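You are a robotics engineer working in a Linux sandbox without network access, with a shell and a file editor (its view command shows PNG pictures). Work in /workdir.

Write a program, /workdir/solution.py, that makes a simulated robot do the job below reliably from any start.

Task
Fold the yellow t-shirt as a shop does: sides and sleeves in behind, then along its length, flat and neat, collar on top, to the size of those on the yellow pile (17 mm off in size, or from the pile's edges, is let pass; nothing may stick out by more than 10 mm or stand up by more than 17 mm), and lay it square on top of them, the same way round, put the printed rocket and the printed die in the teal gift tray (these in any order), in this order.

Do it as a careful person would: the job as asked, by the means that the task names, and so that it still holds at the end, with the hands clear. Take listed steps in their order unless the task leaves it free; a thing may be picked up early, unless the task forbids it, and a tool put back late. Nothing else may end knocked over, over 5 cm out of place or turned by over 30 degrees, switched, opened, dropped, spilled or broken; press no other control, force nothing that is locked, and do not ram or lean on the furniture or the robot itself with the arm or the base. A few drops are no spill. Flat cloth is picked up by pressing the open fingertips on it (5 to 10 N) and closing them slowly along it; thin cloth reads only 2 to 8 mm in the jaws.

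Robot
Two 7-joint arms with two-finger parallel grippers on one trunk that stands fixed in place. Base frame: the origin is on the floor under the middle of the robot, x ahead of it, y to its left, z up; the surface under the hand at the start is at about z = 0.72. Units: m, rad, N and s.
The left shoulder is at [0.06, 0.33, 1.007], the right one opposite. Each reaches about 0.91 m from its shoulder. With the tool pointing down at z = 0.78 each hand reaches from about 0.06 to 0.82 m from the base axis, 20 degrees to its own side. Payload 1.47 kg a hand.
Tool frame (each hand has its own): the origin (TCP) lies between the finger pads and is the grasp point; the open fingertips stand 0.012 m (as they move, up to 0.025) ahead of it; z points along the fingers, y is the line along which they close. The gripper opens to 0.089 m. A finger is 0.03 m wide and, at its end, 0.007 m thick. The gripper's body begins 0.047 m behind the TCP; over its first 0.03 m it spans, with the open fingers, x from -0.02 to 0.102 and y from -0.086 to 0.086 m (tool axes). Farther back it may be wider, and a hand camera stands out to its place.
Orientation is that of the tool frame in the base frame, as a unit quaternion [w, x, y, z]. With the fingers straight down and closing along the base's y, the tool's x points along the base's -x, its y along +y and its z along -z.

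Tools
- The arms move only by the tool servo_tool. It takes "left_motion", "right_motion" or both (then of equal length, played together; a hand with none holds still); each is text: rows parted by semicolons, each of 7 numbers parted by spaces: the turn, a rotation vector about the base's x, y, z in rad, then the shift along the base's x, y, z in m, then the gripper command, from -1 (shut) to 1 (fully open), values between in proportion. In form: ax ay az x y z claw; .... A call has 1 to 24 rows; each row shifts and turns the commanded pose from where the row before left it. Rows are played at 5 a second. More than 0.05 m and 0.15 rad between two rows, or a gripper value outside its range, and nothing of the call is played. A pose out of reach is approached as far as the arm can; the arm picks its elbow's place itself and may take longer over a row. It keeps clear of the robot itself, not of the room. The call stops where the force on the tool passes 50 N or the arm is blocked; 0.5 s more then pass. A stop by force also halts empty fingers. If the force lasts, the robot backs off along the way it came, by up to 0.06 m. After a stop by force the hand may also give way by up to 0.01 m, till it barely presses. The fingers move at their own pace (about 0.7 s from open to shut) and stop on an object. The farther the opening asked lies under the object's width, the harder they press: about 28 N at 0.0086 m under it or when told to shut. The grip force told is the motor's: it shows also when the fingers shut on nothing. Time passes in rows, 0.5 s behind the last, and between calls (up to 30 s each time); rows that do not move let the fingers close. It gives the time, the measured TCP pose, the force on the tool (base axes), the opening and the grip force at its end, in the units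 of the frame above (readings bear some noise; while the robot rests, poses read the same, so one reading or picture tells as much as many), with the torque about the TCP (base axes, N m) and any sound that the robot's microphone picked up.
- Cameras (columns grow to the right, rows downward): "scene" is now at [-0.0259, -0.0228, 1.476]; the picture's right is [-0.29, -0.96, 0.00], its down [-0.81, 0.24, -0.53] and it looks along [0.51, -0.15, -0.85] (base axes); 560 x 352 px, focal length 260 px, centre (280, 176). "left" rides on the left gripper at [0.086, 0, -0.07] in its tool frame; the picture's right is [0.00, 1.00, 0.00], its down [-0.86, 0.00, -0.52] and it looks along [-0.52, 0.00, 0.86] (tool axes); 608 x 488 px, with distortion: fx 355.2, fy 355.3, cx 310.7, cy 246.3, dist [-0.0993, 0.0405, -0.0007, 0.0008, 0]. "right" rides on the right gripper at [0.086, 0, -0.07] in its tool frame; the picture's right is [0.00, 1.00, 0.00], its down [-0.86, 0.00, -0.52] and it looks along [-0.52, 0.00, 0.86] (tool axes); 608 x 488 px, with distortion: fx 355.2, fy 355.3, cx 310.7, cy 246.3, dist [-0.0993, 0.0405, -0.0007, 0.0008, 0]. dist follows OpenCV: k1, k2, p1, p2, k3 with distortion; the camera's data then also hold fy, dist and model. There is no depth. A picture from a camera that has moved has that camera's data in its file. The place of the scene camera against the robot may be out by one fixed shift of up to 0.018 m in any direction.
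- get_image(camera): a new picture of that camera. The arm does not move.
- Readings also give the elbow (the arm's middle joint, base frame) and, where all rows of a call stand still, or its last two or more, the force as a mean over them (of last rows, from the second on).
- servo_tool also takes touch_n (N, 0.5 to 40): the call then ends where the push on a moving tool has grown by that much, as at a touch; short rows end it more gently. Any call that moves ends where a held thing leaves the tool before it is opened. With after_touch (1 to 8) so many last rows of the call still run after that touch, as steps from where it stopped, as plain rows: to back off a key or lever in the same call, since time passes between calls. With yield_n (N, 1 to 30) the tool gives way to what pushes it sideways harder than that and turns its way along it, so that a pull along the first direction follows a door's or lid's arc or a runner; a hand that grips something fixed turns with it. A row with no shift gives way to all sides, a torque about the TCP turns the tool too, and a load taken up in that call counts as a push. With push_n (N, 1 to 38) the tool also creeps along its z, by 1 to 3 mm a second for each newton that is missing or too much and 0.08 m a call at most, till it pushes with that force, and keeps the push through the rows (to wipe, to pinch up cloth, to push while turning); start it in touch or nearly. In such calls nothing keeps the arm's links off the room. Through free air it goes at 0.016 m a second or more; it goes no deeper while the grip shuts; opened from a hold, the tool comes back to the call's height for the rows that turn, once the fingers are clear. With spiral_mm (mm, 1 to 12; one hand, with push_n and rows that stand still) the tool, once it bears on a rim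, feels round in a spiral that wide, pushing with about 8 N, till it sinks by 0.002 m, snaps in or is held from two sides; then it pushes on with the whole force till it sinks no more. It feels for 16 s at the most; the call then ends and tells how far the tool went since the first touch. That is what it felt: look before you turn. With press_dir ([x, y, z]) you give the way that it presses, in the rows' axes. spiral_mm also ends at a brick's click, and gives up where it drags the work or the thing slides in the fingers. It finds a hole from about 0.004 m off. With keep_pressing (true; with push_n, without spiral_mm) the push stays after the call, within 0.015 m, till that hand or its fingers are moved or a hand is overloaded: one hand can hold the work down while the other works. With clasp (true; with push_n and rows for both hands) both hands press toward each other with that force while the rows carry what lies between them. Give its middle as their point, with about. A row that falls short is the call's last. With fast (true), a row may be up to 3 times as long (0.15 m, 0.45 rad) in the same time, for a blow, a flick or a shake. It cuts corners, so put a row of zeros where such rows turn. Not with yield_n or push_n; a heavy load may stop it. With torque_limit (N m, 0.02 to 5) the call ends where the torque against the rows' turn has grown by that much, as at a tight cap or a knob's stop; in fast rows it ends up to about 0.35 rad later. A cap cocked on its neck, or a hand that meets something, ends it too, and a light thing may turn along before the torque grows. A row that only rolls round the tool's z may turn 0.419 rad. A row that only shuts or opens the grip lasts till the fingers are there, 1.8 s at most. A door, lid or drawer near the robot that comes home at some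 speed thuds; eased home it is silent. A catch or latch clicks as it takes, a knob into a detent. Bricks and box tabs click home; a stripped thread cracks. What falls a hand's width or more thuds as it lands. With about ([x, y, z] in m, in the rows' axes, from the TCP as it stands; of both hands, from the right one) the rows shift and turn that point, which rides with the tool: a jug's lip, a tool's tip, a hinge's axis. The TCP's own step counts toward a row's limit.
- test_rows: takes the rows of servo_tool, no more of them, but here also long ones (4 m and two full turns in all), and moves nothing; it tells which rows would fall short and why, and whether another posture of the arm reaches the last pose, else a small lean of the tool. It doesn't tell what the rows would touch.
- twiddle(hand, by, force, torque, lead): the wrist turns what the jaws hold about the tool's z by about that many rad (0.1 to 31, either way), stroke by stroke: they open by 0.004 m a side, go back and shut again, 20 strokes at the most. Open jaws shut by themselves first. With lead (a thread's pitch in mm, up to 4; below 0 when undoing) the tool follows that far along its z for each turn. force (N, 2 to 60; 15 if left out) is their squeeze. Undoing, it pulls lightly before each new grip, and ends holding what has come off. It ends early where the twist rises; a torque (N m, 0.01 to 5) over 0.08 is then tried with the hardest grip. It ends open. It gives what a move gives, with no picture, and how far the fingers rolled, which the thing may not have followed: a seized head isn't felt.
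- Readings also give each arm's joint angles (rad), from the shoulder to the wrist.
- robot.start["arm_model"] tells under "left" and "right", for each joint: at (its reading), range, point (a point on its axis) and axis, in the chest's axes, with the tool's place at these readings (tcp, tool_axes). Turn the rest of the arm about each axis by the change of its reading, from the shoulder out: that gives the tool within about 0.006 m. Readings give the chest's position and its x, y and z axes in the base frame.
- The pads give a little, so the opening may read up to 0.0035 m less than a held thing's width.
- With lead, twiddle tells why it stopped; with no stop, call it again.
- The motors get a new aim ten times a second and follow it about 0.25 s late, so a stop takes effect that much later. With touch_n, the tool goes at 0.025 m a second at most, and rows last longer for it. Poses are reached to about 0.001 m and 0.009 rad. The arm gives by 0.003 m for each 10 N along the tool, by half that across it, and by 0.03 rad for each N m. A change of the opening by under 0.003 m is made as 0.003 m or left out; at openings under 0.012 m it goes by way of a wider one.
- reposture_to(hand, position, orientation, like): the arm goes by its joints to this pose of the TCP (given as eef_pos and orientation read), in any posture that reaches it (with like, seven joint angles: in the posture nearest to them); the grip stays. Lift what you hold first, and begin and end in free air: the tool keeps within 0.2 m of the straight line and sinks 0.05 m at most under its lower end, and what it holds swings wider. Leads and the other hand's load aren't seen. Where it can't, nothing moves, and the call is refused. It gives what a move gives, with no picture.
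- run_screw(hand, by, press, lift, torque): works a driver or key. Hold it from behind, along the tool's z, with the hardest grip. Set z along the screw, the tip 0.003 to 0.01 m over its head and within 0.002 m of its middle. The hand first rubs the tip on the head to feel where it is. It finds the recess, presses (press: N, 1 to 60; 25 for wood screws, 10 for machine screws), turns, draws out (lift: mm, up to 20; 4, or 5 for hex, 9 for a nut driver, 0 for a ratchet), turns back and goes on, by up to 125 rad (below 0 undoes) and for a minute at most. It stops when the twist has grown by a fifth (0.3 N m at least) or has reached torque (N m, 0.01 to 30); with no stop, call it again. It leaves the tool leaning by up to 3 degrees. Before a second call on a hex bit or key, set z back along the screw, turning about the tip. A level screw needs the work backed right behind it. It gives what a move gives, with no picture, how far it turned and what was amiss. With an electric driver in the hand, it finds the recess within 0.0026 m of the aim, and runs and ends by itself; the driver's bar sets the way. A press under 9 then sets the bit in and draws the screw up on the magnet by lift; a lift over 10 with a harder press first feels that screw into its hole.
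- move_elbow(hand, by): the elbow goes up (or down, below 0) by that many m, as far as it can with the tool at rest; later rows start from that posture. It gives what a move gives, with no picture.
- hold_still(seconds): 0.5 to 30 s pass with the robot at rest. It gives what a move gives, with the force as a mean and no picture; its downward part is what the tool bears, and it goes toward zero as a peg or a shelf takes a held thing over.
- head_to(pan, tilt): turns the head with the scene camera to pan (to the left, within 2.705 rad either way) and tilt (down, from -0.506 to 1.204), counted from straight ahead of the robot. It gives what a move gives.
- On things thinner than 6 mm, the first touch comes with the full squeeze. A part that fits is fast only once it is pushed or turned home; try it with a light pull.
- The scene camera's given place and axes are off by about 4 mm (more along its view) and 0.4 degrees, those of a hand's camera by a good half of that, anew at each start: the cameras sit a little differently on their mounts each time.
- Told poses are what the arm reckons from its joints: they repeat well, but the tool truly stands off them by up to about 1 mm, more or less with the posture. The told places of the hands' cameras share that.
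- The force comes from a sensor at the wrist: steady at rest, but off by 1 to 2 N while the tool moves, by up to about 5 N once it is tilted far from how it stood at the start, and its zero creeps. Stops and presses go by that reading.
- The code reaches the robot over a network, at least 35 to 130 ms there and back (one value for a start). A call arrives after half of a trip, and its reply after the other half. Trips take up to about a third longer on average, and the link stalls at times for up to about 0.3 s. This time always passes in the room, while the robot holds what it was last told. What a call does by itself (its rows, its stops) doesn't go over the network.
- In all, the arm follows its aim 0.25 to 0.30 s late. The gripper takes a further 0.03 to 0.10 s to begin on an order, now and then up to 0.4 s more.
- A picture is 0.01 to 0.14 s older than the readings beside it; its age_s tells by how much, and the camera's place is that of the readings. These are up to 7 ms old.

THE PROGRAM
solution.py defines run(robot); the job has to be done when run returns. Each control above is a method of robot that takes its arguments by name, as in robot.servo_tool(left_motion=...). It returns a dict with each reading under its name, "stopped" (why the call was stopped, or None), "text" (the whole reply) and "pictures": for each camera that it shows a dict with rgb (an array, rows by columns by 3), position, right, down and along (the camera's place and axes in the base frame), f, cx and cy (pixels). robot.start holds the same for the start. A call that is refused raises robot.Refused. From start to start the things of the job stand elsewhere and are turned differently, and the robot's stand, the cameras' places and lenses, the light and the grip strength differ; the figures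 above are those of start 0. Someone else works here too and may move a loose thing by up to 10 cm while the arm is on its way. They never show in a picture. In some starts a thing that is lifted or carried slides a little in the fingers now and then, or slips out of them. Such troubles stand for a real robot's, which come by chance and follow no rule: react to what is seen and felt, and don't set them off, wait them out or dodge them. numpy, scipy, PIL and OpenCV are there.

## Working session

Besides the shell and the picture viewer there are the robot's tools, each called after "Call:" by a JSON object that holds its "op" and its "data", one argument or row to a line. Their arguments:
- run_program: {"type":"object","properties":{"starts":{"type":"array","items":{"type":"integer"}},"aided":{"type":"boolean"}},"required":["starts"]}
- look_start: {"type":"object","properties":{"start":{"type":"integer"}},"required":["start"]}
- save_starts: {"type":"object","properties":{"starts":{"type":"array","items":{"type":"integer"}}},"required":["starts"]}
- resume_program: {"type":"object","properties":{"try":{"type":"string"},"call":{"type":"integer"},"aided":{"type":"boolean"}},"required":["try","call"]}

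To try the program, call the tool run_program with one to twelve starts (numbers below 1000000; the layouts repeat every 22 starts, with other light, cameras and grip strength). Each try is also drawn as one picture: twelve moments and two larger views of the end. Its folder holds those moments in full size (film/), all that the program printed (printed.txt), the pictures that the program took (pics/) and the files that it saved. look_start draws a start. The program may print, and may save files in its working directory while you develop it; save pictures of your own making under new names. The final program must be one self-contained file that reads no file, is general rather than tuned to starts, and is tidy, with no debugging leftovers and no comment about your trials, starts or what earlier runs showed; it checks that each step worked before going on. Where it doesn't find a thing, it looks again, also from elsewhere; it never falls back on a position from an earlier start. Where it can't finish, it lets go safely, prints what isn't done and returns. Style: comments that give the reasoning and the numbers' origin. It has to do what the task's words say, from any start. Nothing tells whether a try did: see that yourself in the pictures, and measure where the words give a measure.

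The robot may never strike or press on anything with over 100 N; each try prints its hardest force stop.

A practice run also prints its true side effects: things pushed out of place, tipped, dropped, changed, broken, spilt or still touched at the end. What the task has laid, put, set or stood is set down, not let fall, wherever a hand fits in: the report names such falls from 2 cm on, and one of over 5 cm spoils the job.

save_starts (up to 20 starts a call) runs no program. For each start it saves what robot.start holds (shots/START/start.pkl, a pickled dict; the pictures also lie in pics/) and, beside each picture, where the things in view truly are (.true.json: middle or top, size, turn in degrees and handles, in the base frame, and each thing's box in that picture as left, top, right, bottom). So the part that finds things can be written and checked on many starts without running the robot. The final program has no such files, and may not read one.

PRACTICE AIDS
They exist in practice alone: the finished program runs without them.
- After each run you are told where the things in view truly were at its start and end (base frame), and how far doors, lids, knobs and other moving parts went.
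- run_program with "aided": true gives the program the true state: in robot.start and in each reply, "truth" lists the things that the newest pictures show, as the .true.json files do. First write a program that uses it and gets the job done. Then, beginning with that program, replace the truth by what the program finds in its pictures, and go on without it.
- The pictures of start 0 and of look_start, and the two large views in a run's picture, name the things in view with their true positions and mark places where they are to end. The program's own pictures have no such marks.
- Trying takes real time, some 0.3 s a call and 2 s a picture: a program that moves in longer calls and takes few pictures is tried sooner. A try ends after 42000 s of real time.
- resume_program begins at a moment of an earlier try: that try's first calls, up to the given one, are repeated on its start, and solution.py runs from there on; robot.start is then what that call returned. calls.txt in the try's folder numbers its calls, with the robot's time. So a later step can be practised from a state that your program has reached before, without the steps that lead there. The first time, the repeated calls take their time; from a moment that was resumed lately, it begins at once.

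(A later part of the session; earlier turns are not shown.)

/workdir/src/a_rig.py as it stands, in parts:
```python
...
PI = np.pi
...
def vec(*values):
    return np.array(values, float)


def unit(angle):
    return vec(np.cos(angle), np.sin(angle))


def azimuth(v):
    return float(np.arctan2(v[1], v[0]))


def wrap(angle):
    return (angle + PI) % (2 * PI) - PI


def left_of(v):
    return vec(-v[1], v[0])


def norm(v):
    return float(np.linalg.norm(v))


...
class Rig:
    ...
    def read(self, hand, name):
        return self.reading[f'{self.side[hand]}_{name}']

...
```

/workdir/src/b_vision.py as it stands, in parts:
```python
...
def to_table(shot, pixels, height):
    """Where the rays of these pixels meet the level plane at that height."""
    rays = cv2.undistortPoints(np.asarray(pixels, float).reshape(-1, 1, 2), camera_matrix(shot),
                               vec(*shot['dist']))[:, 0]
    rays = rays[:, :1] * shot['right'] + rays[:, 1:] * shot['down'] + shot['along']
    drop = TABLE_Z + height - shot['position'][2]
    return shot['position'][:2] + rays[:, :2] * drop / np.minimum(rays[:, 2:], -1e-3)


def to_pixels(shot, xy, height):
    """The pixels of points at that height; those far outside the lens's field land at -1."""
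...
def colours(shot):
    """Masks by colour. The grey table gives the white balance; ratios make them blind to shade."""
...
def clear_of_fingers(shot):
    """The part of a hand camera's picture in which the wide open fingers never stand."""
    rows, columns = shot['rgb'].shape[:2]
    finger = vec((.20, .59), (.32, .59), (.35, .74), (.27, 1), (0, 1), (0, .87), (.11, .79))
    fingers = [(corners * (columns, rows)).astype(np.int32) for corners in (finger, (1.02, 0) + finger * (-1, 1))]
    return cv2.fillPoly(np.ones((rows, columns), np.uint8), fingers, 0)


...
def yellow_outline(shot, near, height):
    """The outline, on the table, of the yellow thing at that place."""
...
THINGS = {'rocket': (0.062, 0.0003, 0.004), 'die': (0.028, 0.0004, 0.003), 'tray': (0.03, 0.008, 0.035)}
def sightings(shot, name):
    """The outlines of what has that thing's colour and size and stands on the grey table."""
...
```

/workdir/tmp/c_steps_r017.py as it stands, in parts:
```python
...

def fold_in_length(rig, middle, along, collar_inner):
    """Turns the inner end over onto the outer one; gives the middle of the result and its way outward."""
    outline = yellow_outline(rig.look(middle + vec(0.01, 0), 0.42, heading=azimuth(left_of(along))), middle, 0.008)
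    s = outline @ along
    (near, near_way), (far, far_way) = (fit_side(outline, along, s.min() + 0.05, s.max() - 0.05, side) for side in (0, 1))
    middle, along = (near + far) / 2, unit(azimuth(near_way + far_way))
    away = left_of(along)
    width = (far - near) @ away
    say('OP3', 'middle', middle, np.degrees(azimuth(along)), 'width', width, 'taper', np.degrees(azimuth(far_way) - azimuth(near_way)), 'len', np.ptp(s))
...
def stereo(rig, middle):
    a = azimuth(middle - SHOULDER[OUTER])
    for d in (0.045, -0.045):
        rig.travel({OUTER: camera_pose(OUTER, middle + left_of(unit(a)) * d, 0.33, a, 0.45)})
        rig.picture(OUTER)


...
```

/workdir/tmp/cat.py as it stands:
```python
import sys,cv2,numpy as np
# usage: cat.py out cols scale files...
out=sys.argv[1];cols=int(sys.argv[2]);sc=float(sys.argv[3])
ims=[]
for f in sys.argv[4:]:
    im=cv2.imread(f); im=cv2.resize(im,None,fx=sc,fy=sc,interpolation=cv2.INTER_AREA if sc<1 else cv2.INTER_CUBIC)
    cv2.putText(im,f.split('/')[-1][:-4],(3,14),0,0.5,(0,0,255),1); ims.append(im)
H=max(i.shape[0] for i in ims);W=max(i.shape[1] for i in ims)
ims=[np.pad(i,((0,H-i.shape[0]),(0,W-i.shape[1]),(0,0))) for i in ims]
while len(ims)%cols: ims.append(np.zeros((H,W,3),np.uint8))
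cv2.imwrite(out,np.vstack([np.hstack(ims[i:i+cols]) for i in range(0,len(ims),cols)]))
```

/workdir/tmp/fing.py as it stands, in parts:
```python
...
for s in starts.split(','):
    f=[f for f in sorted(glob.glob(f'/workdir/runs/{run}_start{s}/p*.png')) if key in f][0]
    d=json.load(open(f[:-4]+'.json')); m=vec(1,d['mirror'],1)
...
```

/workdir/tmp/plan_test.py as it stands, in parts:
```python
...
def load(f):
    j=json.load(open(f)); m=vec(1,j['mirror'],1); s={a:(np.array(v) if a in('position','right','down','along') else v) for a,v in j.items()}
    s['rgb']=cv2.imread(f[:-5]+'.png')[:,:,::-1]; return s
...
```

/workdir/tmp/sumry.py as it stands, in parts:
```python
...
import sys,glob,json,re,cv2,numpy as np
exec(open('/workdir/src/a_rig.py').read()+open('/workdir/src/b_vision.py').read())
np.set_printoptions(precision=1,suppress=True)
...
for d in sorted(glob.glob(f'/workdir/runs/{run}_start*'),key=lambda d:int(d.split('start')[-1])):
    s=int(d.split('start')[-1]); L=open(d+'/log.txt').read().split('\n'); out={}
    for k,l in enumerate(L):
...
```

View /workdir/tmp/a.png

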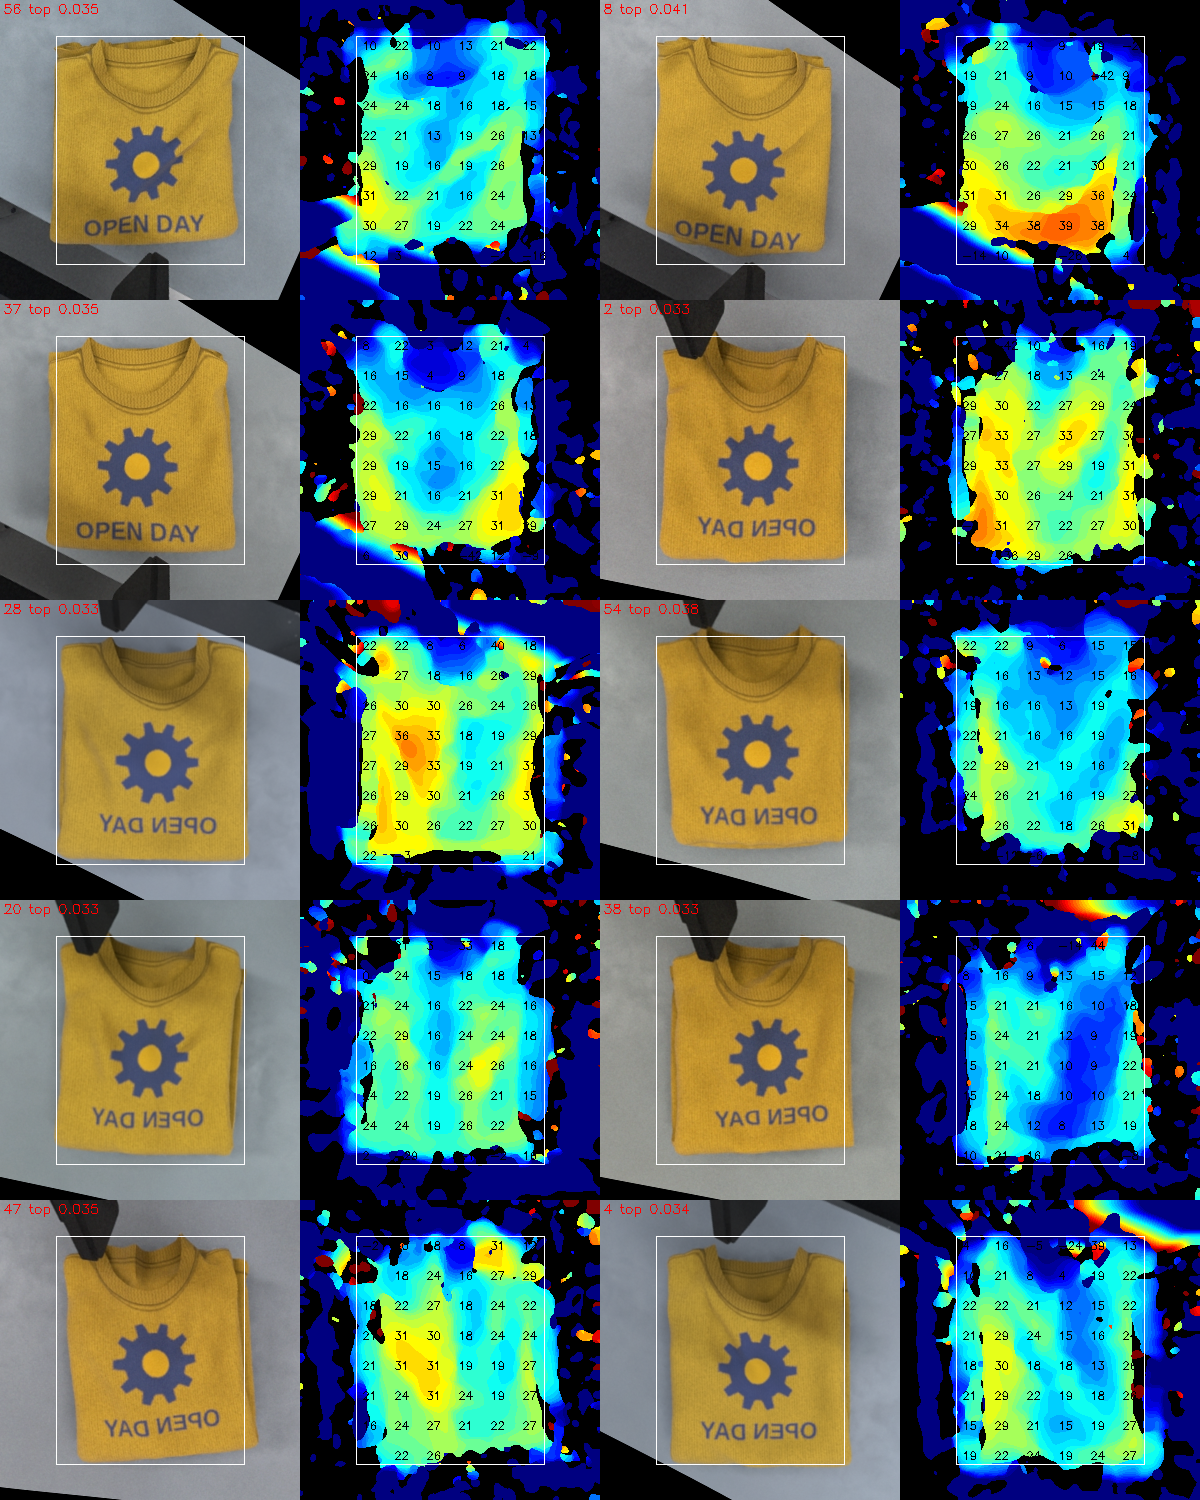

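```bash
cd /workdir && python3 - <<'E'
import json,glob
for s in (56,2):
    f=sorted(glob.glob(f'runs/017_start{s}/p*stereo.json'))[0]
    for t in json.load(open(f))['truth']: print(t)
E
cat shots/0/pics/*scene*.true.json | head -80; cat runs/017_start8/printed.txt | head
```

```text
{'name': 'yellow t-shirt', 'centre': [0.394, -0.367, 0.773], 'corners': [[0.271, -0.328, 0.785], [0.36, -0.492, 0.77], [0.532, -0.385, 0.763], [0.441, -0.24, 0.779]], 'top_z': 0.797, 'own_corners': [[0.474, -0.287, 0.771], [0.506, -0.351, 0.779], [0.39, -0.31, 0.771], [0.434, -0.41, 0.775]], 'lies_open': 0.27, 'neck': [0.487, -0.326, 0.773]}
{'name': 'printed rocket', 'centre': [0.335, 0.222, 0.751], 'size': [0.037, 0.041, 0.062], 'yaw': -73.0, 'tilt': 0, 'foot_top_z': [0.72, 0.782]}
{'name': 'teal gift tray', 'top': [0.562, 0.192, 0.724], 'size': [0.1, 0.14], 'yaw': -11.0}
{'name': 'printed die', 'centre': [0.322, 0.041, 0.734], 'size': [0.028, 0.028, 0.028], 'yaw': -133.0, 'tilt': 0, 'foot_top_z': [0.72, 0.748]}
{'name': 'folded yellow t-shirt', 'centre': [0.398, -0.372, 0.751], 'size': [0.189, 0.229, 0.021], 'yaw': -62.0, 'tilt': 0, 'foot_top_z': [0.741, 0.762]}
{'name': 'folded yellow t-shirt', 'centre': [0.405, -0.373, 0.73], 'size': [0.189, 0.229, 0.021], 'yaw': -64.0, 'tilt': 0, 'foot_top_z': [0.718, 0.742]}
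{'name': 'teal gift tray', 'centre': [0.562, 0.192, 0.735], 'size': [0.11, 0.15, 0.03], 'yaw': -11.0, 'tilt': 0, 'foot_top_z': [0.72, 0.75]}
{'name': 'yellow t-shirt', 'centre': [0.453, 0.308, 0.773], 'corners': [[0.566, 0.369, 0.769], [0.381, 0.414, 0.793], [0.333, 0.248, 0.778], [0.52, 0.193, 0.769]], 'top_z': 0.795, 'own_corners': [[0.35, 0.313, 0.766], [0.367, 0.367, 0.77], [0.403, 0.289, 0.77], [0.442, 0.368, 0.782]], 'lies_open': 0.27, 'neck': [0.346, 0.331, 0.763]}
{'name': 'printed rocket', 'centre': [0.675, -0.381, 0.751], 'size': [0.037, 0.041, 0.062], 'yaw': -133.0, 'tilt': 0, 'foot_top_z': [0.72, 0.782]}
{'name': 'teal gift tray', 'top': [0.494, -0.249, 0.724], 'size': [0.1, 0.14], 'yaw': 72.0}
{'name': 'printed die', 'centre': [0.7, -0.171, 0.734], 'size': [0.028, 0.028, 0.028], 'yaw': 22.0, 'tilt': 0, 'foot_top_z': [0.72, 0.748]}
{'name': 'folded yellow t-shirt', 'centre': [0.449, 0.314, 0.751], 'size': [0.189, 0.229, 0.021], 'yaw': 74.0, 'tilt': 0, 'foot_top_z': [0.741, 0.762]}
{'name': 'folded yellow t-shirt', 'centre': [0.45, 0.316, 0.73], 'size': [0.189, 0.229, 0.021], 'yaw': 74.0, 'tilt': 0, 'foot_top_z': [0.718, 0.742]}
{'name': 'teal gift tray', 'centre': [0.494, -0.249, 0.735], 'size': [0.11, 0.15, 0.03], 'yaw': 72.0, 'tilt': 0, 'foot_top_z': [0.72, 0.75]}
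{"time_s": 0.0, "things": [{"name": "yellow t-shirt", "centre": [0.594, -0.193, 0.722], "corners": [[0.35, -0.046, 0.722], [0.377, -0.377, 0.722], [0.728, -0.436, 0.723], [0.689, 0.067, 0.723]], "top_z": 0.73, "own_corners": [[0.35, -0.046, 0.722], [0.377, -0.377, 0.722], [0.728, -0.436, 0.723], [0.689, 0.067, 0.723]], "lies_open": 1.0, "neck": [0.796, -0.177, 0.722], "box": [203, 98, 344, 203]}, {"name": "printed rocket", "centre": [0.399, 0.188, 0.751], "size": [0.037, 0.041, 0.062], "yaw": -85.0, "tilt": 0, "foot_top_z": [0.72, 0.782], "box": [169, 201, 185, 217]}, {"name": "teal gift tray", "top": [0.536, 0.112, 0.724], "size": [0.1, 0.14], "yaw": -99.0}, {"name": "printed die", "centre": [0.361, 0.057, 0.734], "size": [0.028, 0.028, 0.028], "yaw": -140.0, "tilt": 0, "foot_top_z": [0.72, 0.748], "box": [214, 201, 227, 214]}, {"name": "teal gift tray", "centre": [0.536, 0.112, 0.735], "size": [0.11, 0.15, 0.03], "yaw": -99.0, "tilt": 0, "foot_top_z": [0.72, 0.75], "box": [177, 147, 213, 190]}]}Not done: the die was not found
```

```bash
cd /workdir && python3 tmp/ov.py tmp/a.png 017 56,8,37,2,28,20 "onto_pile-see_pile:0,onto_pile-see_pile:2" 0.14 340 4
```

```text
(no output)
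```

View /workdir/tmp/a.png

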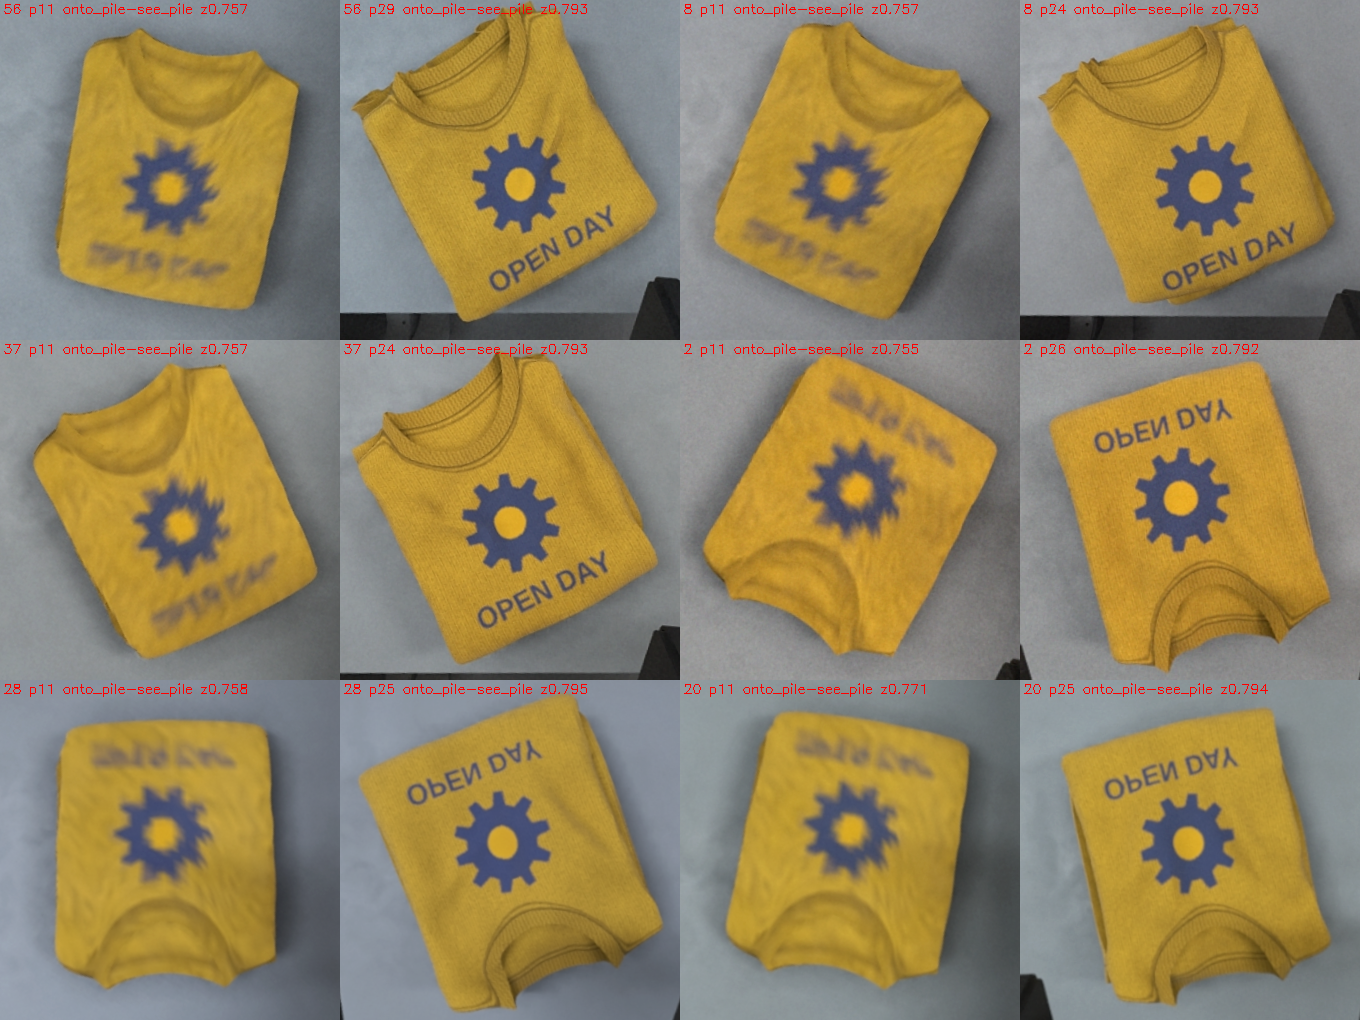

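```bash
cd /workdir && cat > tmp/hem.py <<'E'
"""hem.py run: hem and fold against the neck at each look (truth)"""
import sys,glob,json,numpy as np
run=sys.argv[1]
for d in sorted(glob.glob(f'/workdir/runs/{run}_start*'),key=lambda d:(int(d.split('start')[-1])%22 in (2,3,4,6,9,10,16,17,20))):
    s=int(d.split('start')[-1]); out=[]
    fs=sorted(glob.glob(d+'/p*.json'))
    pk=[f for f in fs if 'see_package' in f]; pl=[f for f in fs if 'see_pile' in f and 'slide' not in f][1:]
    for f in pk[:1]+pk[-1:]+pl:
        T=json.load(open(f))['truth']
        if not T: continue
        t=[t for t in T if t['name']=='yellow t-shirt'][0]
        C=np.array(t['corners'])[:,:2]; n=np.array(t['neck'][:2]); o=np.argsort(-np.linalg.norm(C-n,axis=1)); F=C[o[:2]]
        e=F[0]-F[1]; w=np.linalg.norm(e); a=np.array([-e[1],e[0]])/w; a*=np.sign(a@(n-F[0]))
        H=(np.array(t['own_corners'])[:2,:2]-n)@a
        out.append('%s fold %3.0f hem %3.0f %3.0f z%2.0f'%('pile' if 'see_pile' in f else 'tbl',1e3*(n-F[0])@a,*(1e3*H),1e3*(t['top_z']-(.762 if 'see_pile' in f else .72))))
    print('%2d'%s,'FN'[s%22 in (2,3,4,6,9,10,16,17,20)],' | '.join(out))
E
python3 tmp/hem.py 017; echo; python3 tmp/hem.py 014
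```

```text
27 F tbl fold 208 hem -17 -14 z44 | tbl fold 212 hem -19 -16 z42 | pile fold 189 hem   9 -171 z47 | pile fold 191 hem   7 -169 z40
 1 F tbl fold 213 hem -17 -20 z36 | tbl fold 217 hem -19 -26 z35 | pile fold 186 hem   5 -117 z51 | pile fold 183 hem   3 -114 z40
37 F tbl fold 213 hem -19 -28 z37 | tbl fold 217 hem -24 -32 z36 | pile fold 200 hem   3  -6 z35 | pile fold 201 hem   3  -6 z31
56 F tbl fold 204 hem  -7 -14 z37 | tbl fold 207 hem -11 -16 z37 | pile fold 191 hem   7   5 z35 | pile fold 193 hem   7   5 z31
 8 F tbl fold 207 hem  -4 -15 z37 | tbl fold 210 hem  -8 -16 z37 | pile fold 180 hem  14   1 z41 | pile fold 184 hem  14   2 z31
28 N tbl fold 205 hem -14 -21 z38 | tbl fold 207 hem -13 -19 z36 | pile fold 209 hem -12 -14 z33 | pile fold 209 hem -12 -13 z33
 4 N tbl fold 169 hem  15  10 z51 | tbl fold 203 hem -13 -18 z43 | pile fold 210 hem -25 -18 z34 | pile fold 213 hem -24 -17 z34
47 N tbl fold 204 hem -21 -16 z41 | tbl fold 206 hem -14 -12 z38 | pile fold 210 hem -17 -14 z35 | pile fold 210 hem -16 -15 z35
 2 N tbl fold 206 hem -12 -19 z35 | tbl fold 202 hem  -9 -14 z37 | pile fold 203 hem  -8 -11 z33 | pile fold 205 hem  -8 -11 z30
38 N tbl fold 210 hem -23 -22 z37 | tbl fold 212 hem -20 -19 z38 | pile fold 210 hem -18 -18 z33 | pile fold 215 hem -19 -18 z32
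20 N tbl fold 165 hem  19  26 z51 | tbl fold 165 hem  22  30 z50 | pile fold 209 hem -17  -8 z33 | pile fold 209 hem -16  -6 z32
54 N tbl fold 206 hem  -6 -15 z41 | tbl fold 199 hem  -6 -13 z45 | pile fold 206 hem  -4 -12 z38 | pile fold 208 hem  -3 -11 z30

18 F tbl fold 210 hem  -7 -17 z35 | tbl fold 213 hem -10 -24 z40 | pile fold 177 hem   8  -2 z45
14 F tbl fold 205 hem  -4  -5 z39 | tbl fold 208 hem  -8  -8 z39 | pile fold 174 hem   8   9 z43
22 F tbl fold 203 hem   0  -6 z36 | tbl fold 205 hem  -3  -8 z37 | pile fold 164 hem -105 -56 z51
63 F tbl fold 207 hem  -8 -19 z37 | tbl fold 212 hem -11 -20 z39 | pile fold 170 hem -140 -170 z54
33 F tbl fold 206 hem  -5  -7 z40 | tbl fold 208 hem -11  -7 z40 | pile fold 167 hem -116 -47 z57
51 F tbl fold 210 hem -12 -18 z47 | tbl fold 215 hem -16 -24 z49 | pile fold 186 hem   3 -10 z37
39 N tbl fold 200 hem  -5  -9 z41 | tbl fold 197 hem  -1  -4 z41 | pile fold 196 hem  -2  -6 z31
 2 N tbl fold 200 hem  -4  -6 z64 | tbl fold 203 hem  -0  -3 z61 | pile fold 203 hem  -2  -2 z63
 9 N tbl fold 200 hem -10 -12 z35 | tbl fold 200 hem  -6  -8 z35 | pile fold 201 hem  -6  -7 z39
47 N tbl fold 199 hem   5  -1 z35 | tbl fold 194 hem  16  11 z38 | pile fold 192 hem  13  11 z34
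60 N tbl fold 184 hem  10   5 z60 | tbl fold 200 hem  -0  -4 z57
26 N tbl fold 202 hem -10  -9 z40 | tbl fold 200 hem  -4  -2 z40 | pile fold 201 hem  -4  -2 z39
```

```bash
cd /workdir && cat > tmp/lat.py <<'E'
import sys,glob,json,re,numpy as np
exec(open('/workdir/src/a_rig.py').read()+open('/workdir/src/b_vision.py').read())
run=sys.argv[1]
def hands(L,k):
    r={}
    for j in (1,2):
        mm=re.match(r'\s+([io]) \[(.*?)\]',L[k+j])
        if mm: r[mm.group(1)]=np.array(mm.group(2).split(),float)
        else: break
    return r
for d in sorted(glob.glob(f'/workdir/runs/{run}_start*'),key=lambda d:(int(d.split('start')[-1])%22 in (2,3,4,6,9,10,16,17,20))):
    s=int(d.split('start')[-1]); L=open(d+'/log.txt').read().split('\n'); fs=sorted(glob.glob(d+'/p*.json'))
    def T(f):
        j=json.load(open(f)); m=vec(1,j['mirror']); return j['truth'],m
    try:
        pk=[f for f in fs if 'see_package' in f][-1]; pl=[f for f in fs if 'see_pile' in f and 'slide' not in f][1]
    except IndexError: continue
    pin={}
    for k,l in enumerate(L):
        if 'take_open_end.pinch n=7' in l: pin.update(hands(L,k))
    rel=[hands(L,k) for k,l in enumerate(L) if 'lay_on_pile.carry' in l][-1]
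    def frame(h):
        mid=(h['i'][:2]+h['o'][:2])/2; return mid,unit(azimuth(h['i'][:2]-h['o'][:2])),norm(h['i'][:2]-h['o'][:2])
    def rel_to(t,m,mid,e):
        t=[t for t in t if t['name']=='yellow t-shirt'][0]; C=np.array(t['corners'])[:,:2]*m; n=np.array(t['neck'][:2])*m; o=np.argsort(-np.linalg.norm(C-n,axis=1))
        return 'neck %3.0f com %3.0f foldmid %3.0f (w %3.0f) endmid %3.0f (w %3.0f)'%(1e3*(n-mid)@e,1e3*(np.array(t['centre'][:2])*m-mid)@e,1e3*(C[o[:2]].mean(0)-mid)@e,1e3*abs((C[o[0]]-C[o[1]])@e),1e3*(C[o[2:]].mean(0)-mid)@e,1e3*abs((C[o[2]]-C[o[3]])@e))
    t,m=T(pk); mid,e,w=frame(pin); a=rel_to(t,m,mid,e)
    t,m=T(pl); mid,e,w2=frame(rel); b=rel_to(t,m,mid,e)
    p=max([x for x in t if x['name'].startswith('folded')],key=lambda t:t['centre'][2]); c=np.array(p['centre'][:2])*m; way=unit(np.radians(p['yaw']+90))*m
    ee=left_of(way)*np.sign(left_of(way)[1]); n=np.array([x for x in t if x['name']=='yellow t-shirt'][0]['neck'][:2])*m
    print('%2d'%s,'FN'[s%22 in (2,3,4,6,9,10,16,17,20)],'table:',a,'| pile:',b,'| hands-pile lat %3.0f along %3.0f ang %.1f w %.0f neck along %3.0f'%(1e3*(mid-c)@ee,1e3*(mid-c)@way,np.degrees(wrap(azimuth(e)-azimuth(ee))),w2*1e3,1e3*(n-c)@way))
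E
python3 tmp/lat.py 017
python3 - <<'E'
import glob,json,re,numpy as np
exec(open('/workdir/src/a_rig.py').read()+open('/workdir/src/b_vision.py').read())
import cv2
for run,s in [('017',s) for s in (1,27,56,8,37)]+[('014',s) for s in (18,22,51,33,63,14)]:
    d=f'/workdir/runs/{run}_start{s}'; L=open(d+'/log.txt').read()
    a=float(re.search(r'OP3 middle \[.*?\] (\S+)',L).group(1)); along=unit(np.radians(a))
    ends=eval(re.search(r'OP3 outer end (\[.*?\])',L).group(1).replace('np.float64',''))
    fs=[f for f in sorted(glob.glob(d+'/p*.json')) if 'fold_in_length' in f][-2:]
    r=[]
    for f in fs:
        j=json.load(open(f)); m=vec(1,j['mirror'],1); t=[t for t in j['truth'] if t['name']=='yellow t-shirt'][0]; n=np.array(t['neck'][:2])*m[:2]
        shot={a:(np.array(v)*m if a in('position','right','down','along') else v) for a,v in j.items()}; shot['rgb']=cv2.imread(f[:-5]+'.png')[:,:,::-1].copy()
        o=yellow_outline(shot,n-along*.05,0.008); r.append((o@along).max()-n@along)
    f=[f for f in sorted(glob.glob(d+'/p*.json')) if 'see_package' in f][0]; t=[t for t in json.load(open(f))['truth'] if t['name']=='yellow t-shirt'][0]
    n2=np.array(t['neck'][:2])*m[:2]; H=(np.array(t['own_corners'])[:2,:2]*m[:2])@along
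    print(run,s,'ends-neck',np.round(1e3*(np.array(ends)-n@along)),'tips-neck',np.round(1e3*np.array(r)),'neck moved %.0f'%(1e3*(n2-n)@along),'hem-ends',np.round(1e3*(H-np.mean(ends))))
E
```

```text
27 F table: neck -18 com   0 foldmid  13 (w 179) endmid  -1 (w 143) | pile: neck  -5 com  25 foldmid  32 (w 172) endmid   7 (w 147) | hands-pile lat   8 along  74 ang 0.5 w 152 neck along  80
 1 F table: neck -10 com   1 foldmid   4 (w 177) endmid   9 (w 144) | pile: neck  -1 com  26 foldmid  27 (w 158) endmid  11 (w 155) | hands-pile lat   4 along  83 ang 0.1 w 155 neck along  89
37 F table: neck -14 com  -4 foldmid   3 (w 181) endmid   7 (w 151) | pile: neck  -0 com   2 foldmid   6 (w 186) endmid   6 (w 178) | hands-pile lat   7 along  78 ang 1.2 w 161 neck along 102
56 F table: neck -12 com  -0 foldmid   1 (w 180) endmid -11 (w 179) | pile: neck  -6 com  -0 foldmid  -3 (w 187) endmid   6 (w 170) | hands-pile lat   5 along  80 ang -1.1 w 155 neck along 100
 8 F table: neck -14 com   5 foldmid  14 (w 169) endmid  -4 (w 180) | pile: neck  -8 com   5 foldmid  14 (w 169) endmid   3 (w 171) | hands-pile lat   7 along  73 ang 0.6 w 151 neck along  94
28 N table: neck   0 com   5 foldmid  15 (w 176) endmid   4 (w 177) | pile: neck   6 com   4 foldmid  12 (w 184) endmid   5 (w 173) | hands-pile lat   4 along  69 ang -2.2 w 156 neck along 104
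 4 N table: neck  -1 com  -6 foldmid  -3 (w 171) endmid   1 (w 178) | pile: neck   0 com   4 foldmid  11 (w 181) endmid   1 (w 176) | hands-pile lat   5 along  70 ang -1.6 w 147 neck along  97
47 N table: neck -18 com   0 foldmid  10 (w 175) endmid  -0 (w 181) | pile: neck -16 com   4 foldmid  16 (w 181) endmid   2 (w 182) | hands-pile lat   4 along  71 ang -1.1 w 153 neck along 103
 2 N table: neck   2 com  -0 foldmid   2 (w 174) endmid  -1 (w 178) | pile: neck   7 com   1 foldmid   3 (w 182) endmid   5 (w 173) | hands-pile lat   4 along  73 ang -0.5 w 154 neck along 104
38 N table: neck  -9 com  -7 foldmid  -6 (w 174) endmid   2 (w 190) | pile: neck  -2 com  -1 foldmid   7 (w 186) endmid  -7 (w 182) | hands-pile lat   9 along  73 ang -2.2 w 156 neck along 111
20 N table: neck  -7 com  -1 foldmid  -1 (w 169) endmid   3 (w 189) | pile: neck   3 com  -2 foldmid  -5 (w 177) endmid   1 (w 175) | hands-pile lat   2 along  67 ang -0.7 w 151 neck along 105
54 N table: neck  -0 com  -3 foldmid  -3 (w 153) endmid   8 (w 183) | pile: neck  -0 com   4 foldmid   8 (w 165) endmid   2 (w 190) | hands-pile lat   4 along  70 ang -1.1 w 155 neck along 116
017 1 ends-neck [-11.  -1.] tips-neck [14. 12.] neck moved 6 hem-ends [-6. -7.]
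017 27 ends-neck [-19.   1.] tips-neck [-2. 11.] neck moved 4 hem-ends [-1. -4.]
017 56 ends-neck [-2.  8.] tips-neck [9. 9.] neck moved 12 hem-ends [  7. -10.]
017 8 ends-neck [3. 0.] tips-neck [ 6. 10.] neck moved 7 hem-ends [  5. -11.]
017 37 ends-neck [-10.  -1.] tips-neck [-2. 11.] neck moved 6 hem-ends [ -6. -16.]
014 18 ends-neck [-13.   1.] tips-neck [12. 12.] neck moved 9 hem-ends [ 6. -1.]
014 22 ends-neck [-0. -2.] tips-neck [11.  6.] neck moved 2 hem-ends [ 3. -3.]
014 51 ends-neck [-3. -1.] tips-neck [19. 15.] neck moved 5 hem-ends [-6. -8.]
014 33 ends-neck [ 0. -3.] tips-neck [12.  7.] neck moved 4 hem-ends [ 1. -2.]
014 63 ends-neck [3. 4.] tips-neck [13. 11.] neck moved 7 hem-ends [ -1. -16.]
014 14 ends-neck [-0.  5.] tips-neck [14.  8.] neck moved 4 hem-ends [-1. -4.]
```

```bash
cd /workdir && grep -h "^PILE" runs/017_start{56,8,2,28}/log.txt | cut -c1-150 | awk 'NR%4==1'; python3 - <<'E'
import glob,cv2,numpy as np
tiles=[]
for s,key,idx in [(s,'fold_in_length',(1,2)) for s in (20,4,2,28,38,37)]+[(s,'take_open_end',(0,1)) for s in (20,2,28,56,8,37)]:
    fs=[f for f in sorted(glob.glob(f'/workdir/runs/017_start{s}/p*.png')) if key in f]
    for i in idx:
        im=cv2.imread(fs[i])[230:488,190:430]; im=np.clip(im*(170/max(np.percentile(im,85),1)),0,255).astype(np.uint8)
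        cv2.putText(im,f'{s} {key[-6:]} {i}',(3,14),0,.5,(0,0,255),1); tiles.append(im)
cv2.imwrite('tmp/a.png',np.vstack([np.hstack(tiles[i:i+6]) for i in range(0,24,6)]))
E
```

```text
PILE [ 0.472 -0.627] -9.558952331542962 0.2179443236424765 0.17882445685695358 print -0.017025098963199228 0.0032845989299018904
PILE [ 0.396 -0.371] 28.080995559692383 0.21588537012201497 0.17911504220950403 print -0.016217481278788748 0.0024457288623390243
PILE [ 0.404 -0.361] 27.862693786621094 0.21776938712475247 0.19077240873862306 print -0.023395059325949825 -0.0006531585217902284
PILE [ 0.475 -0.622] -8.442657470703155 0.2168088045856683 0.18637840999320943 print -0.024219558289298816 -0.0001346932932204248
PILE [ 0.402 -0.385] 28.641820907592773 0.2176867901942348 0.178214735929704 print -0.016269285700103404 0.004068145066084608
PILE [ 0.528 -0.614] -25.146606445312507 0.21476420898502124 0.18362717286057162 print -0.025056802982819502 -0.002449116751712176
PILE [ 0.47  -0.311] -166.86604404449466 0.22103485598545458 0.1817547818883377 print -0.017001473771010422 -0.0037347942163909516
PILE [ 0.469 -0.478] -179.32874894142154 0.23017745203953938 0.18598418421767565 print -0.01780528376596485 -0.00414118065125728
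PILE [ 0.546 -0.632] -179.70303475856784 0.22049126393609475 0.1821209172487519 print -0.01715958735260517 -0.0029193654328317008
PILE [ 0.416 -0.363] -158.21871757507327 0.22710328828704104 0.19292758779784808 print -0.015983073630178257 -0.0052394506020215165
PILE [ 0.541 -0.635] 179.0106658935547 0.22837477642471565 0.1943555537020405 print -0.015758393928858937 -0.005638533848696534
PILE [ 0.55  -0.633] 178.1618423461914 0.22859520855190268 0.19437030456228188 print -0.015992399812902205 -0.005863559306807003
```

View /workdir/tmp/a.png

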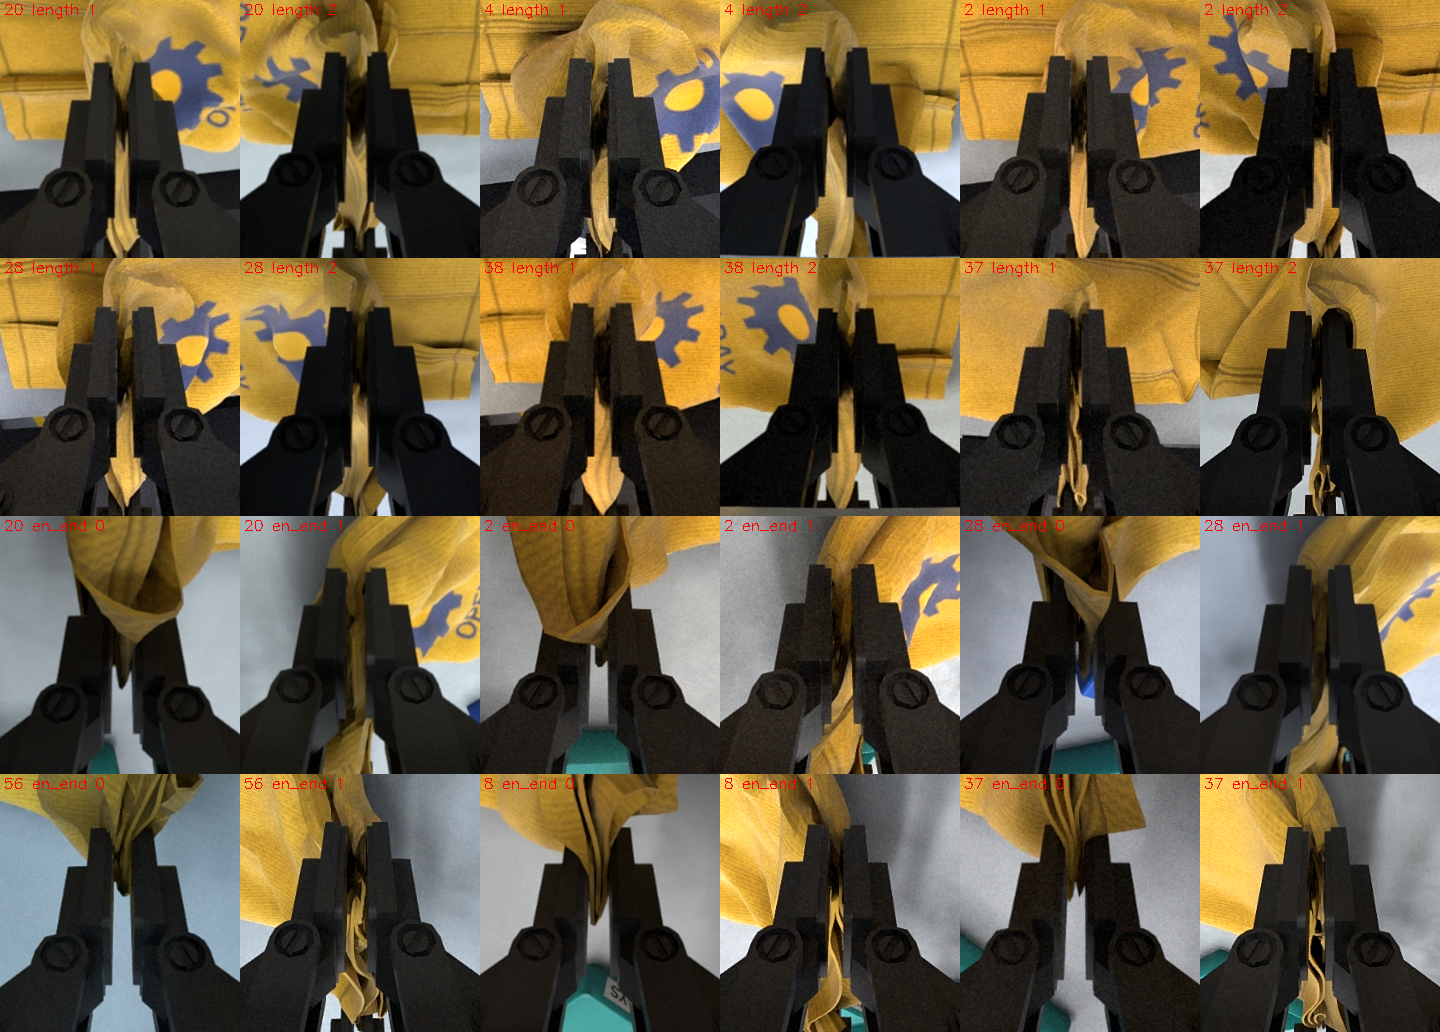

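```bash
cd /workdir && grep -B3 "left the tool" runs/01[1-7]_*/log.txt | grep " n=" | cut -c1-150; grep -h "TEXT" runs/017_*/log.txt | cut -c1-140 | sed 's/[0-9.]\+/N/g' | sort | uniq -c | sort -rn | head -12; python3 tmp/cat.py tmp/a.png 4 0.55 $(for s in 56 8 2 28; do ls runs/017_start$s/p*lay_on_pile.png; done) $(for s in 56 2; do ls runs/017_start$s/p*put_in_tray.png | head -2; done)
```

```text
runs/013_start19/log.txt-383.1 5424 fill_tray.put_in_tray n=2
runs/013_start22/log.txt-390.2 5463 fill_tray.put_in_tray n=7
runs/013_start26/log.txt-165.9 3394 shirt_onto_pile.onto_pile.slide_pile.rise n=4
runs/017_start8/log.txt-209.0 7570 shirt_onto_pile.onto_pile.lay_on_pile.take_open_end.pinch n=2
runs/017_start8/log.txt-320.4 10232 fill_tray.put_in_tray n=12
     31    TEXT ["stopped in row N (right hand): the force on the tool changed by as much as was asked; the commanded pose now lies on the row's lin
     22    TEXT ["stopped in row N (left hand): the force on the tool changed by as much as was asked; the commanded pose now lies on the row's line
     12    TEXT ['left hand out of reach, approached as far as the arm can: row N (row N: the arm would meet the other arm; short by N m and N
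      1    TEXT ['stopped in row N (right hand): the held thing left the tool; the commanded pose is now the measured one']
      1    TEXT ['stopped in row N (left hand): the held thing left the tool; the commanded pose is now the measured one']
```

View /workdir/tmp/a.png

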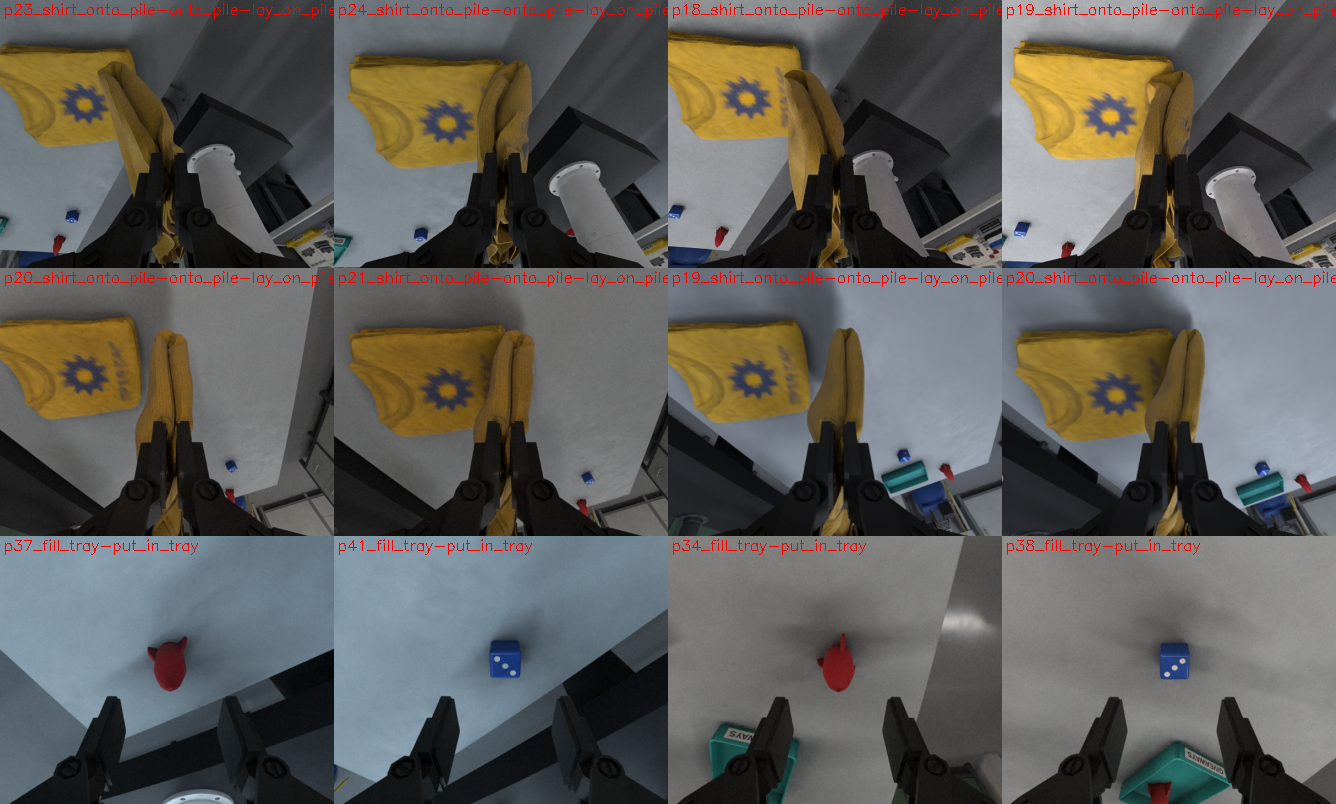

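```bash
cd /workdir && cat > tmp/det.py <<'E'
"""det.py [files..]: detector against truth on stored pictures"""
import sys,glob,json,cv2,numpy as np,os
exec(open('/workdir/src/a_rig.py').read()+open('/workdir/src/b_vision.py').read())
def load(f):
    d=json.load(open(f)); m=vec(1,d['mirror'],1)
    shot={a:(np.array(v)*m if a in('position','right','down','along') else v) for a,v in d.items()}
    shot['rgb']=cv2.imread(f[:-5]+'.png')[:,:,::-1].copy(); return shot,m
if __name__=='__main__':
    fs=[f for f in sorted(glob.glob('/workdir/runs/0[12][0-9]_*/p*.json')) if ('fill_tray' in f or os.path.basename(f)[:3] in('p01','p02','p03','p04')) and int(f.split('/')[3][:3])>=int(os.environ.get('FROM',11))]
    stat={n:[0,0,0] for n in THINGS}; errs={n:[] for n in THINGS}; bad=[]
    for f in fs:
        shot,m=load(f)
        if not shot.get('truth') or 'dist' not in shot: continue
        for n in THINGS:
            t=[t for t in shot['truth'] if t['name'].endswith(n) and 'centre' in t]
            if not t: continue
            c=np.array(t[0]['centre'])*m; size=max(t[0]['size'][:2])*.62
            ring=c[:2]+size*np.array([unit(a) for a in np.arange(8)*PI/4]); px=to_pixels(shot,ring,c[2]-.72).astype(int)
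            vis=(px>3).all() and (px[:,0]<604).all() and (px[:,1]<484).all() and clear_of_fingers(shot)[px[:,1],px[:,0]].all() and norm(c[:2]-shot['position'][:2])<shot['position'][2]-.72
            S=sightings(shot,n); e=[norm(o.mean(0)-c[:2]) for o in S]
            if vis:
                stat[n][0]+=1
                if not e or min(e)>.02: stat[n][1]+=1; bad.append((n,'miss',f))
                elif norm(c[:2]-shot['position'][:2])<.035: errs[n].append(min(e))
            if any(x>.05 for x in e): stat[n][2]+=1; bad.append((n,'false',f))
    print(stat,{n:(len(e),np.round(np.percentile(e,[50,95,100]),4)) for n,e in errs.items() if e})
    for b in bad[:60]: print(b[0],b[1],b[2][14:])
E
time python3 tmp/det.py
```

```text
{'rocket': [356, 26, 0], 'die': [350, 9, 0], 'tray': [152, 0, 0]} {'rocket': (126, array([0.0048, 0.0078, 0.009 ])), 'die': (114, array([0.0017, 0.0039, 0.0057])), 'tray': (130, array([0.0027, 0.0054, 0.0073]))}
rocket miss 011_start18/p34_fill_tray-find.json
rocket miss 011_start18/p36_fill_tray-find.json
rocket miss 011_start22/p27_fill_tray-find.json
die miss 013_start17/p37_fill_tray-find.json
rocket miss 013_start19/p40_fill_tray-find.json
rocket miss 013_start19/p42_fill_tray-find.json
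rocket miss 013_start19/p44_fill_tray-find.json
rocket miss 013_start22/p42_fill_tray-find.json
rocket miss 014_start18/p36_fill_tray-find.json
die miss 014_start26/p37_fill_tray-find.json
rocket miss 014_start51/p34_fill_tray-find.json
rocket miss 017_start1/p41_fill_tray-find.json
rocket miss 017_start27/p42_fill_tray-find.json
rocket miss 017_start37/p35_fill_tray-find.json
rocket miss 017_start37/p37_fill_tray-find.json
rocket miss 017_start37/p39_fill_tray-find.json
rocket miss 017_start4/p35_fill_tray-find.json
rocket miss 017_start4/p36_fill_tray-find.json
rocket miss 017_start4/p38_fill_tray-find.json
rocket miss 017_start4/p40_fill_tray-find.json
rocket miss 017_start4/p42_fill_tray-find.json
die miss 017_start8/p29_fill_tray-find.json
rocket miss 017_start8/p42_fill_tray-find.json
die miss 017_start8/p42_fill_tray-find.json
rocket miss 017_start8/p43_fill_tray-find.json
die miss 017_start8/p43_fill_tray-find.json
rocket miss 017_start8/p44_fill_tray-find.json
rocket miss 017_start8/p45_fill_tray-find.json
die miss 017_start8/p45_fill_tray-find.json
rocket miss 017_start8/p47_fill_tray-find.json
die miss 017_start8/p47_fill_tray-find.json
rocket miss 017_start8/p49_fill_tray-find.json
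die miss 017_start8/p49_fill_tray-find.json
rocket miss 017_start8/p52_fill_tray-find.json
die miss 017_start8/p52_fill_tray-find.json
real	1m9.458s
user	1m8.269s
sys	0m1.497s
```

```bash
cd /workdir && cat > tmp/det2.py <<'E'
import sys; sys.path.insert(0,'tmp')
from det import *
cases=[('rocket','017_start4/p35'),('rocket','017_start37/p35'),('rocket','011_start18/p34'),('rocket','017_start8/p42'),('rocket','013_start19/p40'),('rocket','017_start1/p41'),('die','017_start8/p42'),('die','017_start8/p29'),('die','013_start17/p37'),('die','014_start26/p37'),('die','017_start8/p43'),('rocket','017_start4/p36')]
tiles=[]
for n,k in cases:
    shot,m=load(glob.glob('runs/'+k+'*.json')[0]); c=np.array([t for t in shot['truth'] if t['name'].endswith(n)][0]['centre'])*m
    x,y=to_pixels(shot,c[None,:2],c[2]-.72)[0].astype(int); x=np.clip(x,70,538); y=np.clip(y,70,418)
    M=colours(shot); ov=np.zeros_like(shot['rgb']); 
    for name,col in (('grey',(90,90,90)),('tray',(0,160,160)),('rocket',(255,0,0)),('die',(0,0,255))): ov[M[name]>0]=col
    tiles.append(cv2.resize(np.vstack([shot['rgb'][y-70:y+70,x-70:x+70],ov[y-70:y+70,x-70:x+70]]),None,fx=1.6,fy=1.6)[:,:,::-1])
    print(n,k,'centre',shot['rgb'][y,x-4],'beside',shot['rgb'][y-45,x],shot['rgb'][y,x-55])
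cv2.imwrite('tmp/a.png',np.vstack([np.hstack(tiles[:6]),np.hstack(tiles[6:])]))
E
python3 tmp/det2.py
```

```text
rocket 017_start4/p35 centre [130  33  35] beside [ 82 144 149] [ 81 150 153]
rocket 017_start37/p35 centre [132  30  32] beside [58 93 92] [54 91 92]
rocket 011_start18/p34 centre [119  26  28] beside [ 61 100  93] [ 63 108  99]
rocket 017_start8/p42 centre [217  61  64] beside [ 92 155 150] [ 84 130 124]
rocket 013_start19/p40 centre [116  22  25] beside [53 86 80] [57 91 89]
rocket 017_start1/p41 centre [101  20  22] beside [54 85 82] [58 98 92]
die 017_start8/p42 centre [253 255 255] beside [ 83 148 143] [226  80  82]
die 017_start8/p29 centre [244 248 255] beside [170 170 171] [161 162 161]
die 013_start17/p37 centre [111 130 182] beside [ 60 101 101] [ 56 103 102]
die 014_start26/p37 centre [255 240 228] beside [54 86 78] [15 55 49]
die 017_start8/p43 centre [210 218 246] beside [18 87 85] [166  44  46]
rocket 017_start4/p36 centre [127  36  42] beside [ 92 137 144] [ 70 138 140]
```

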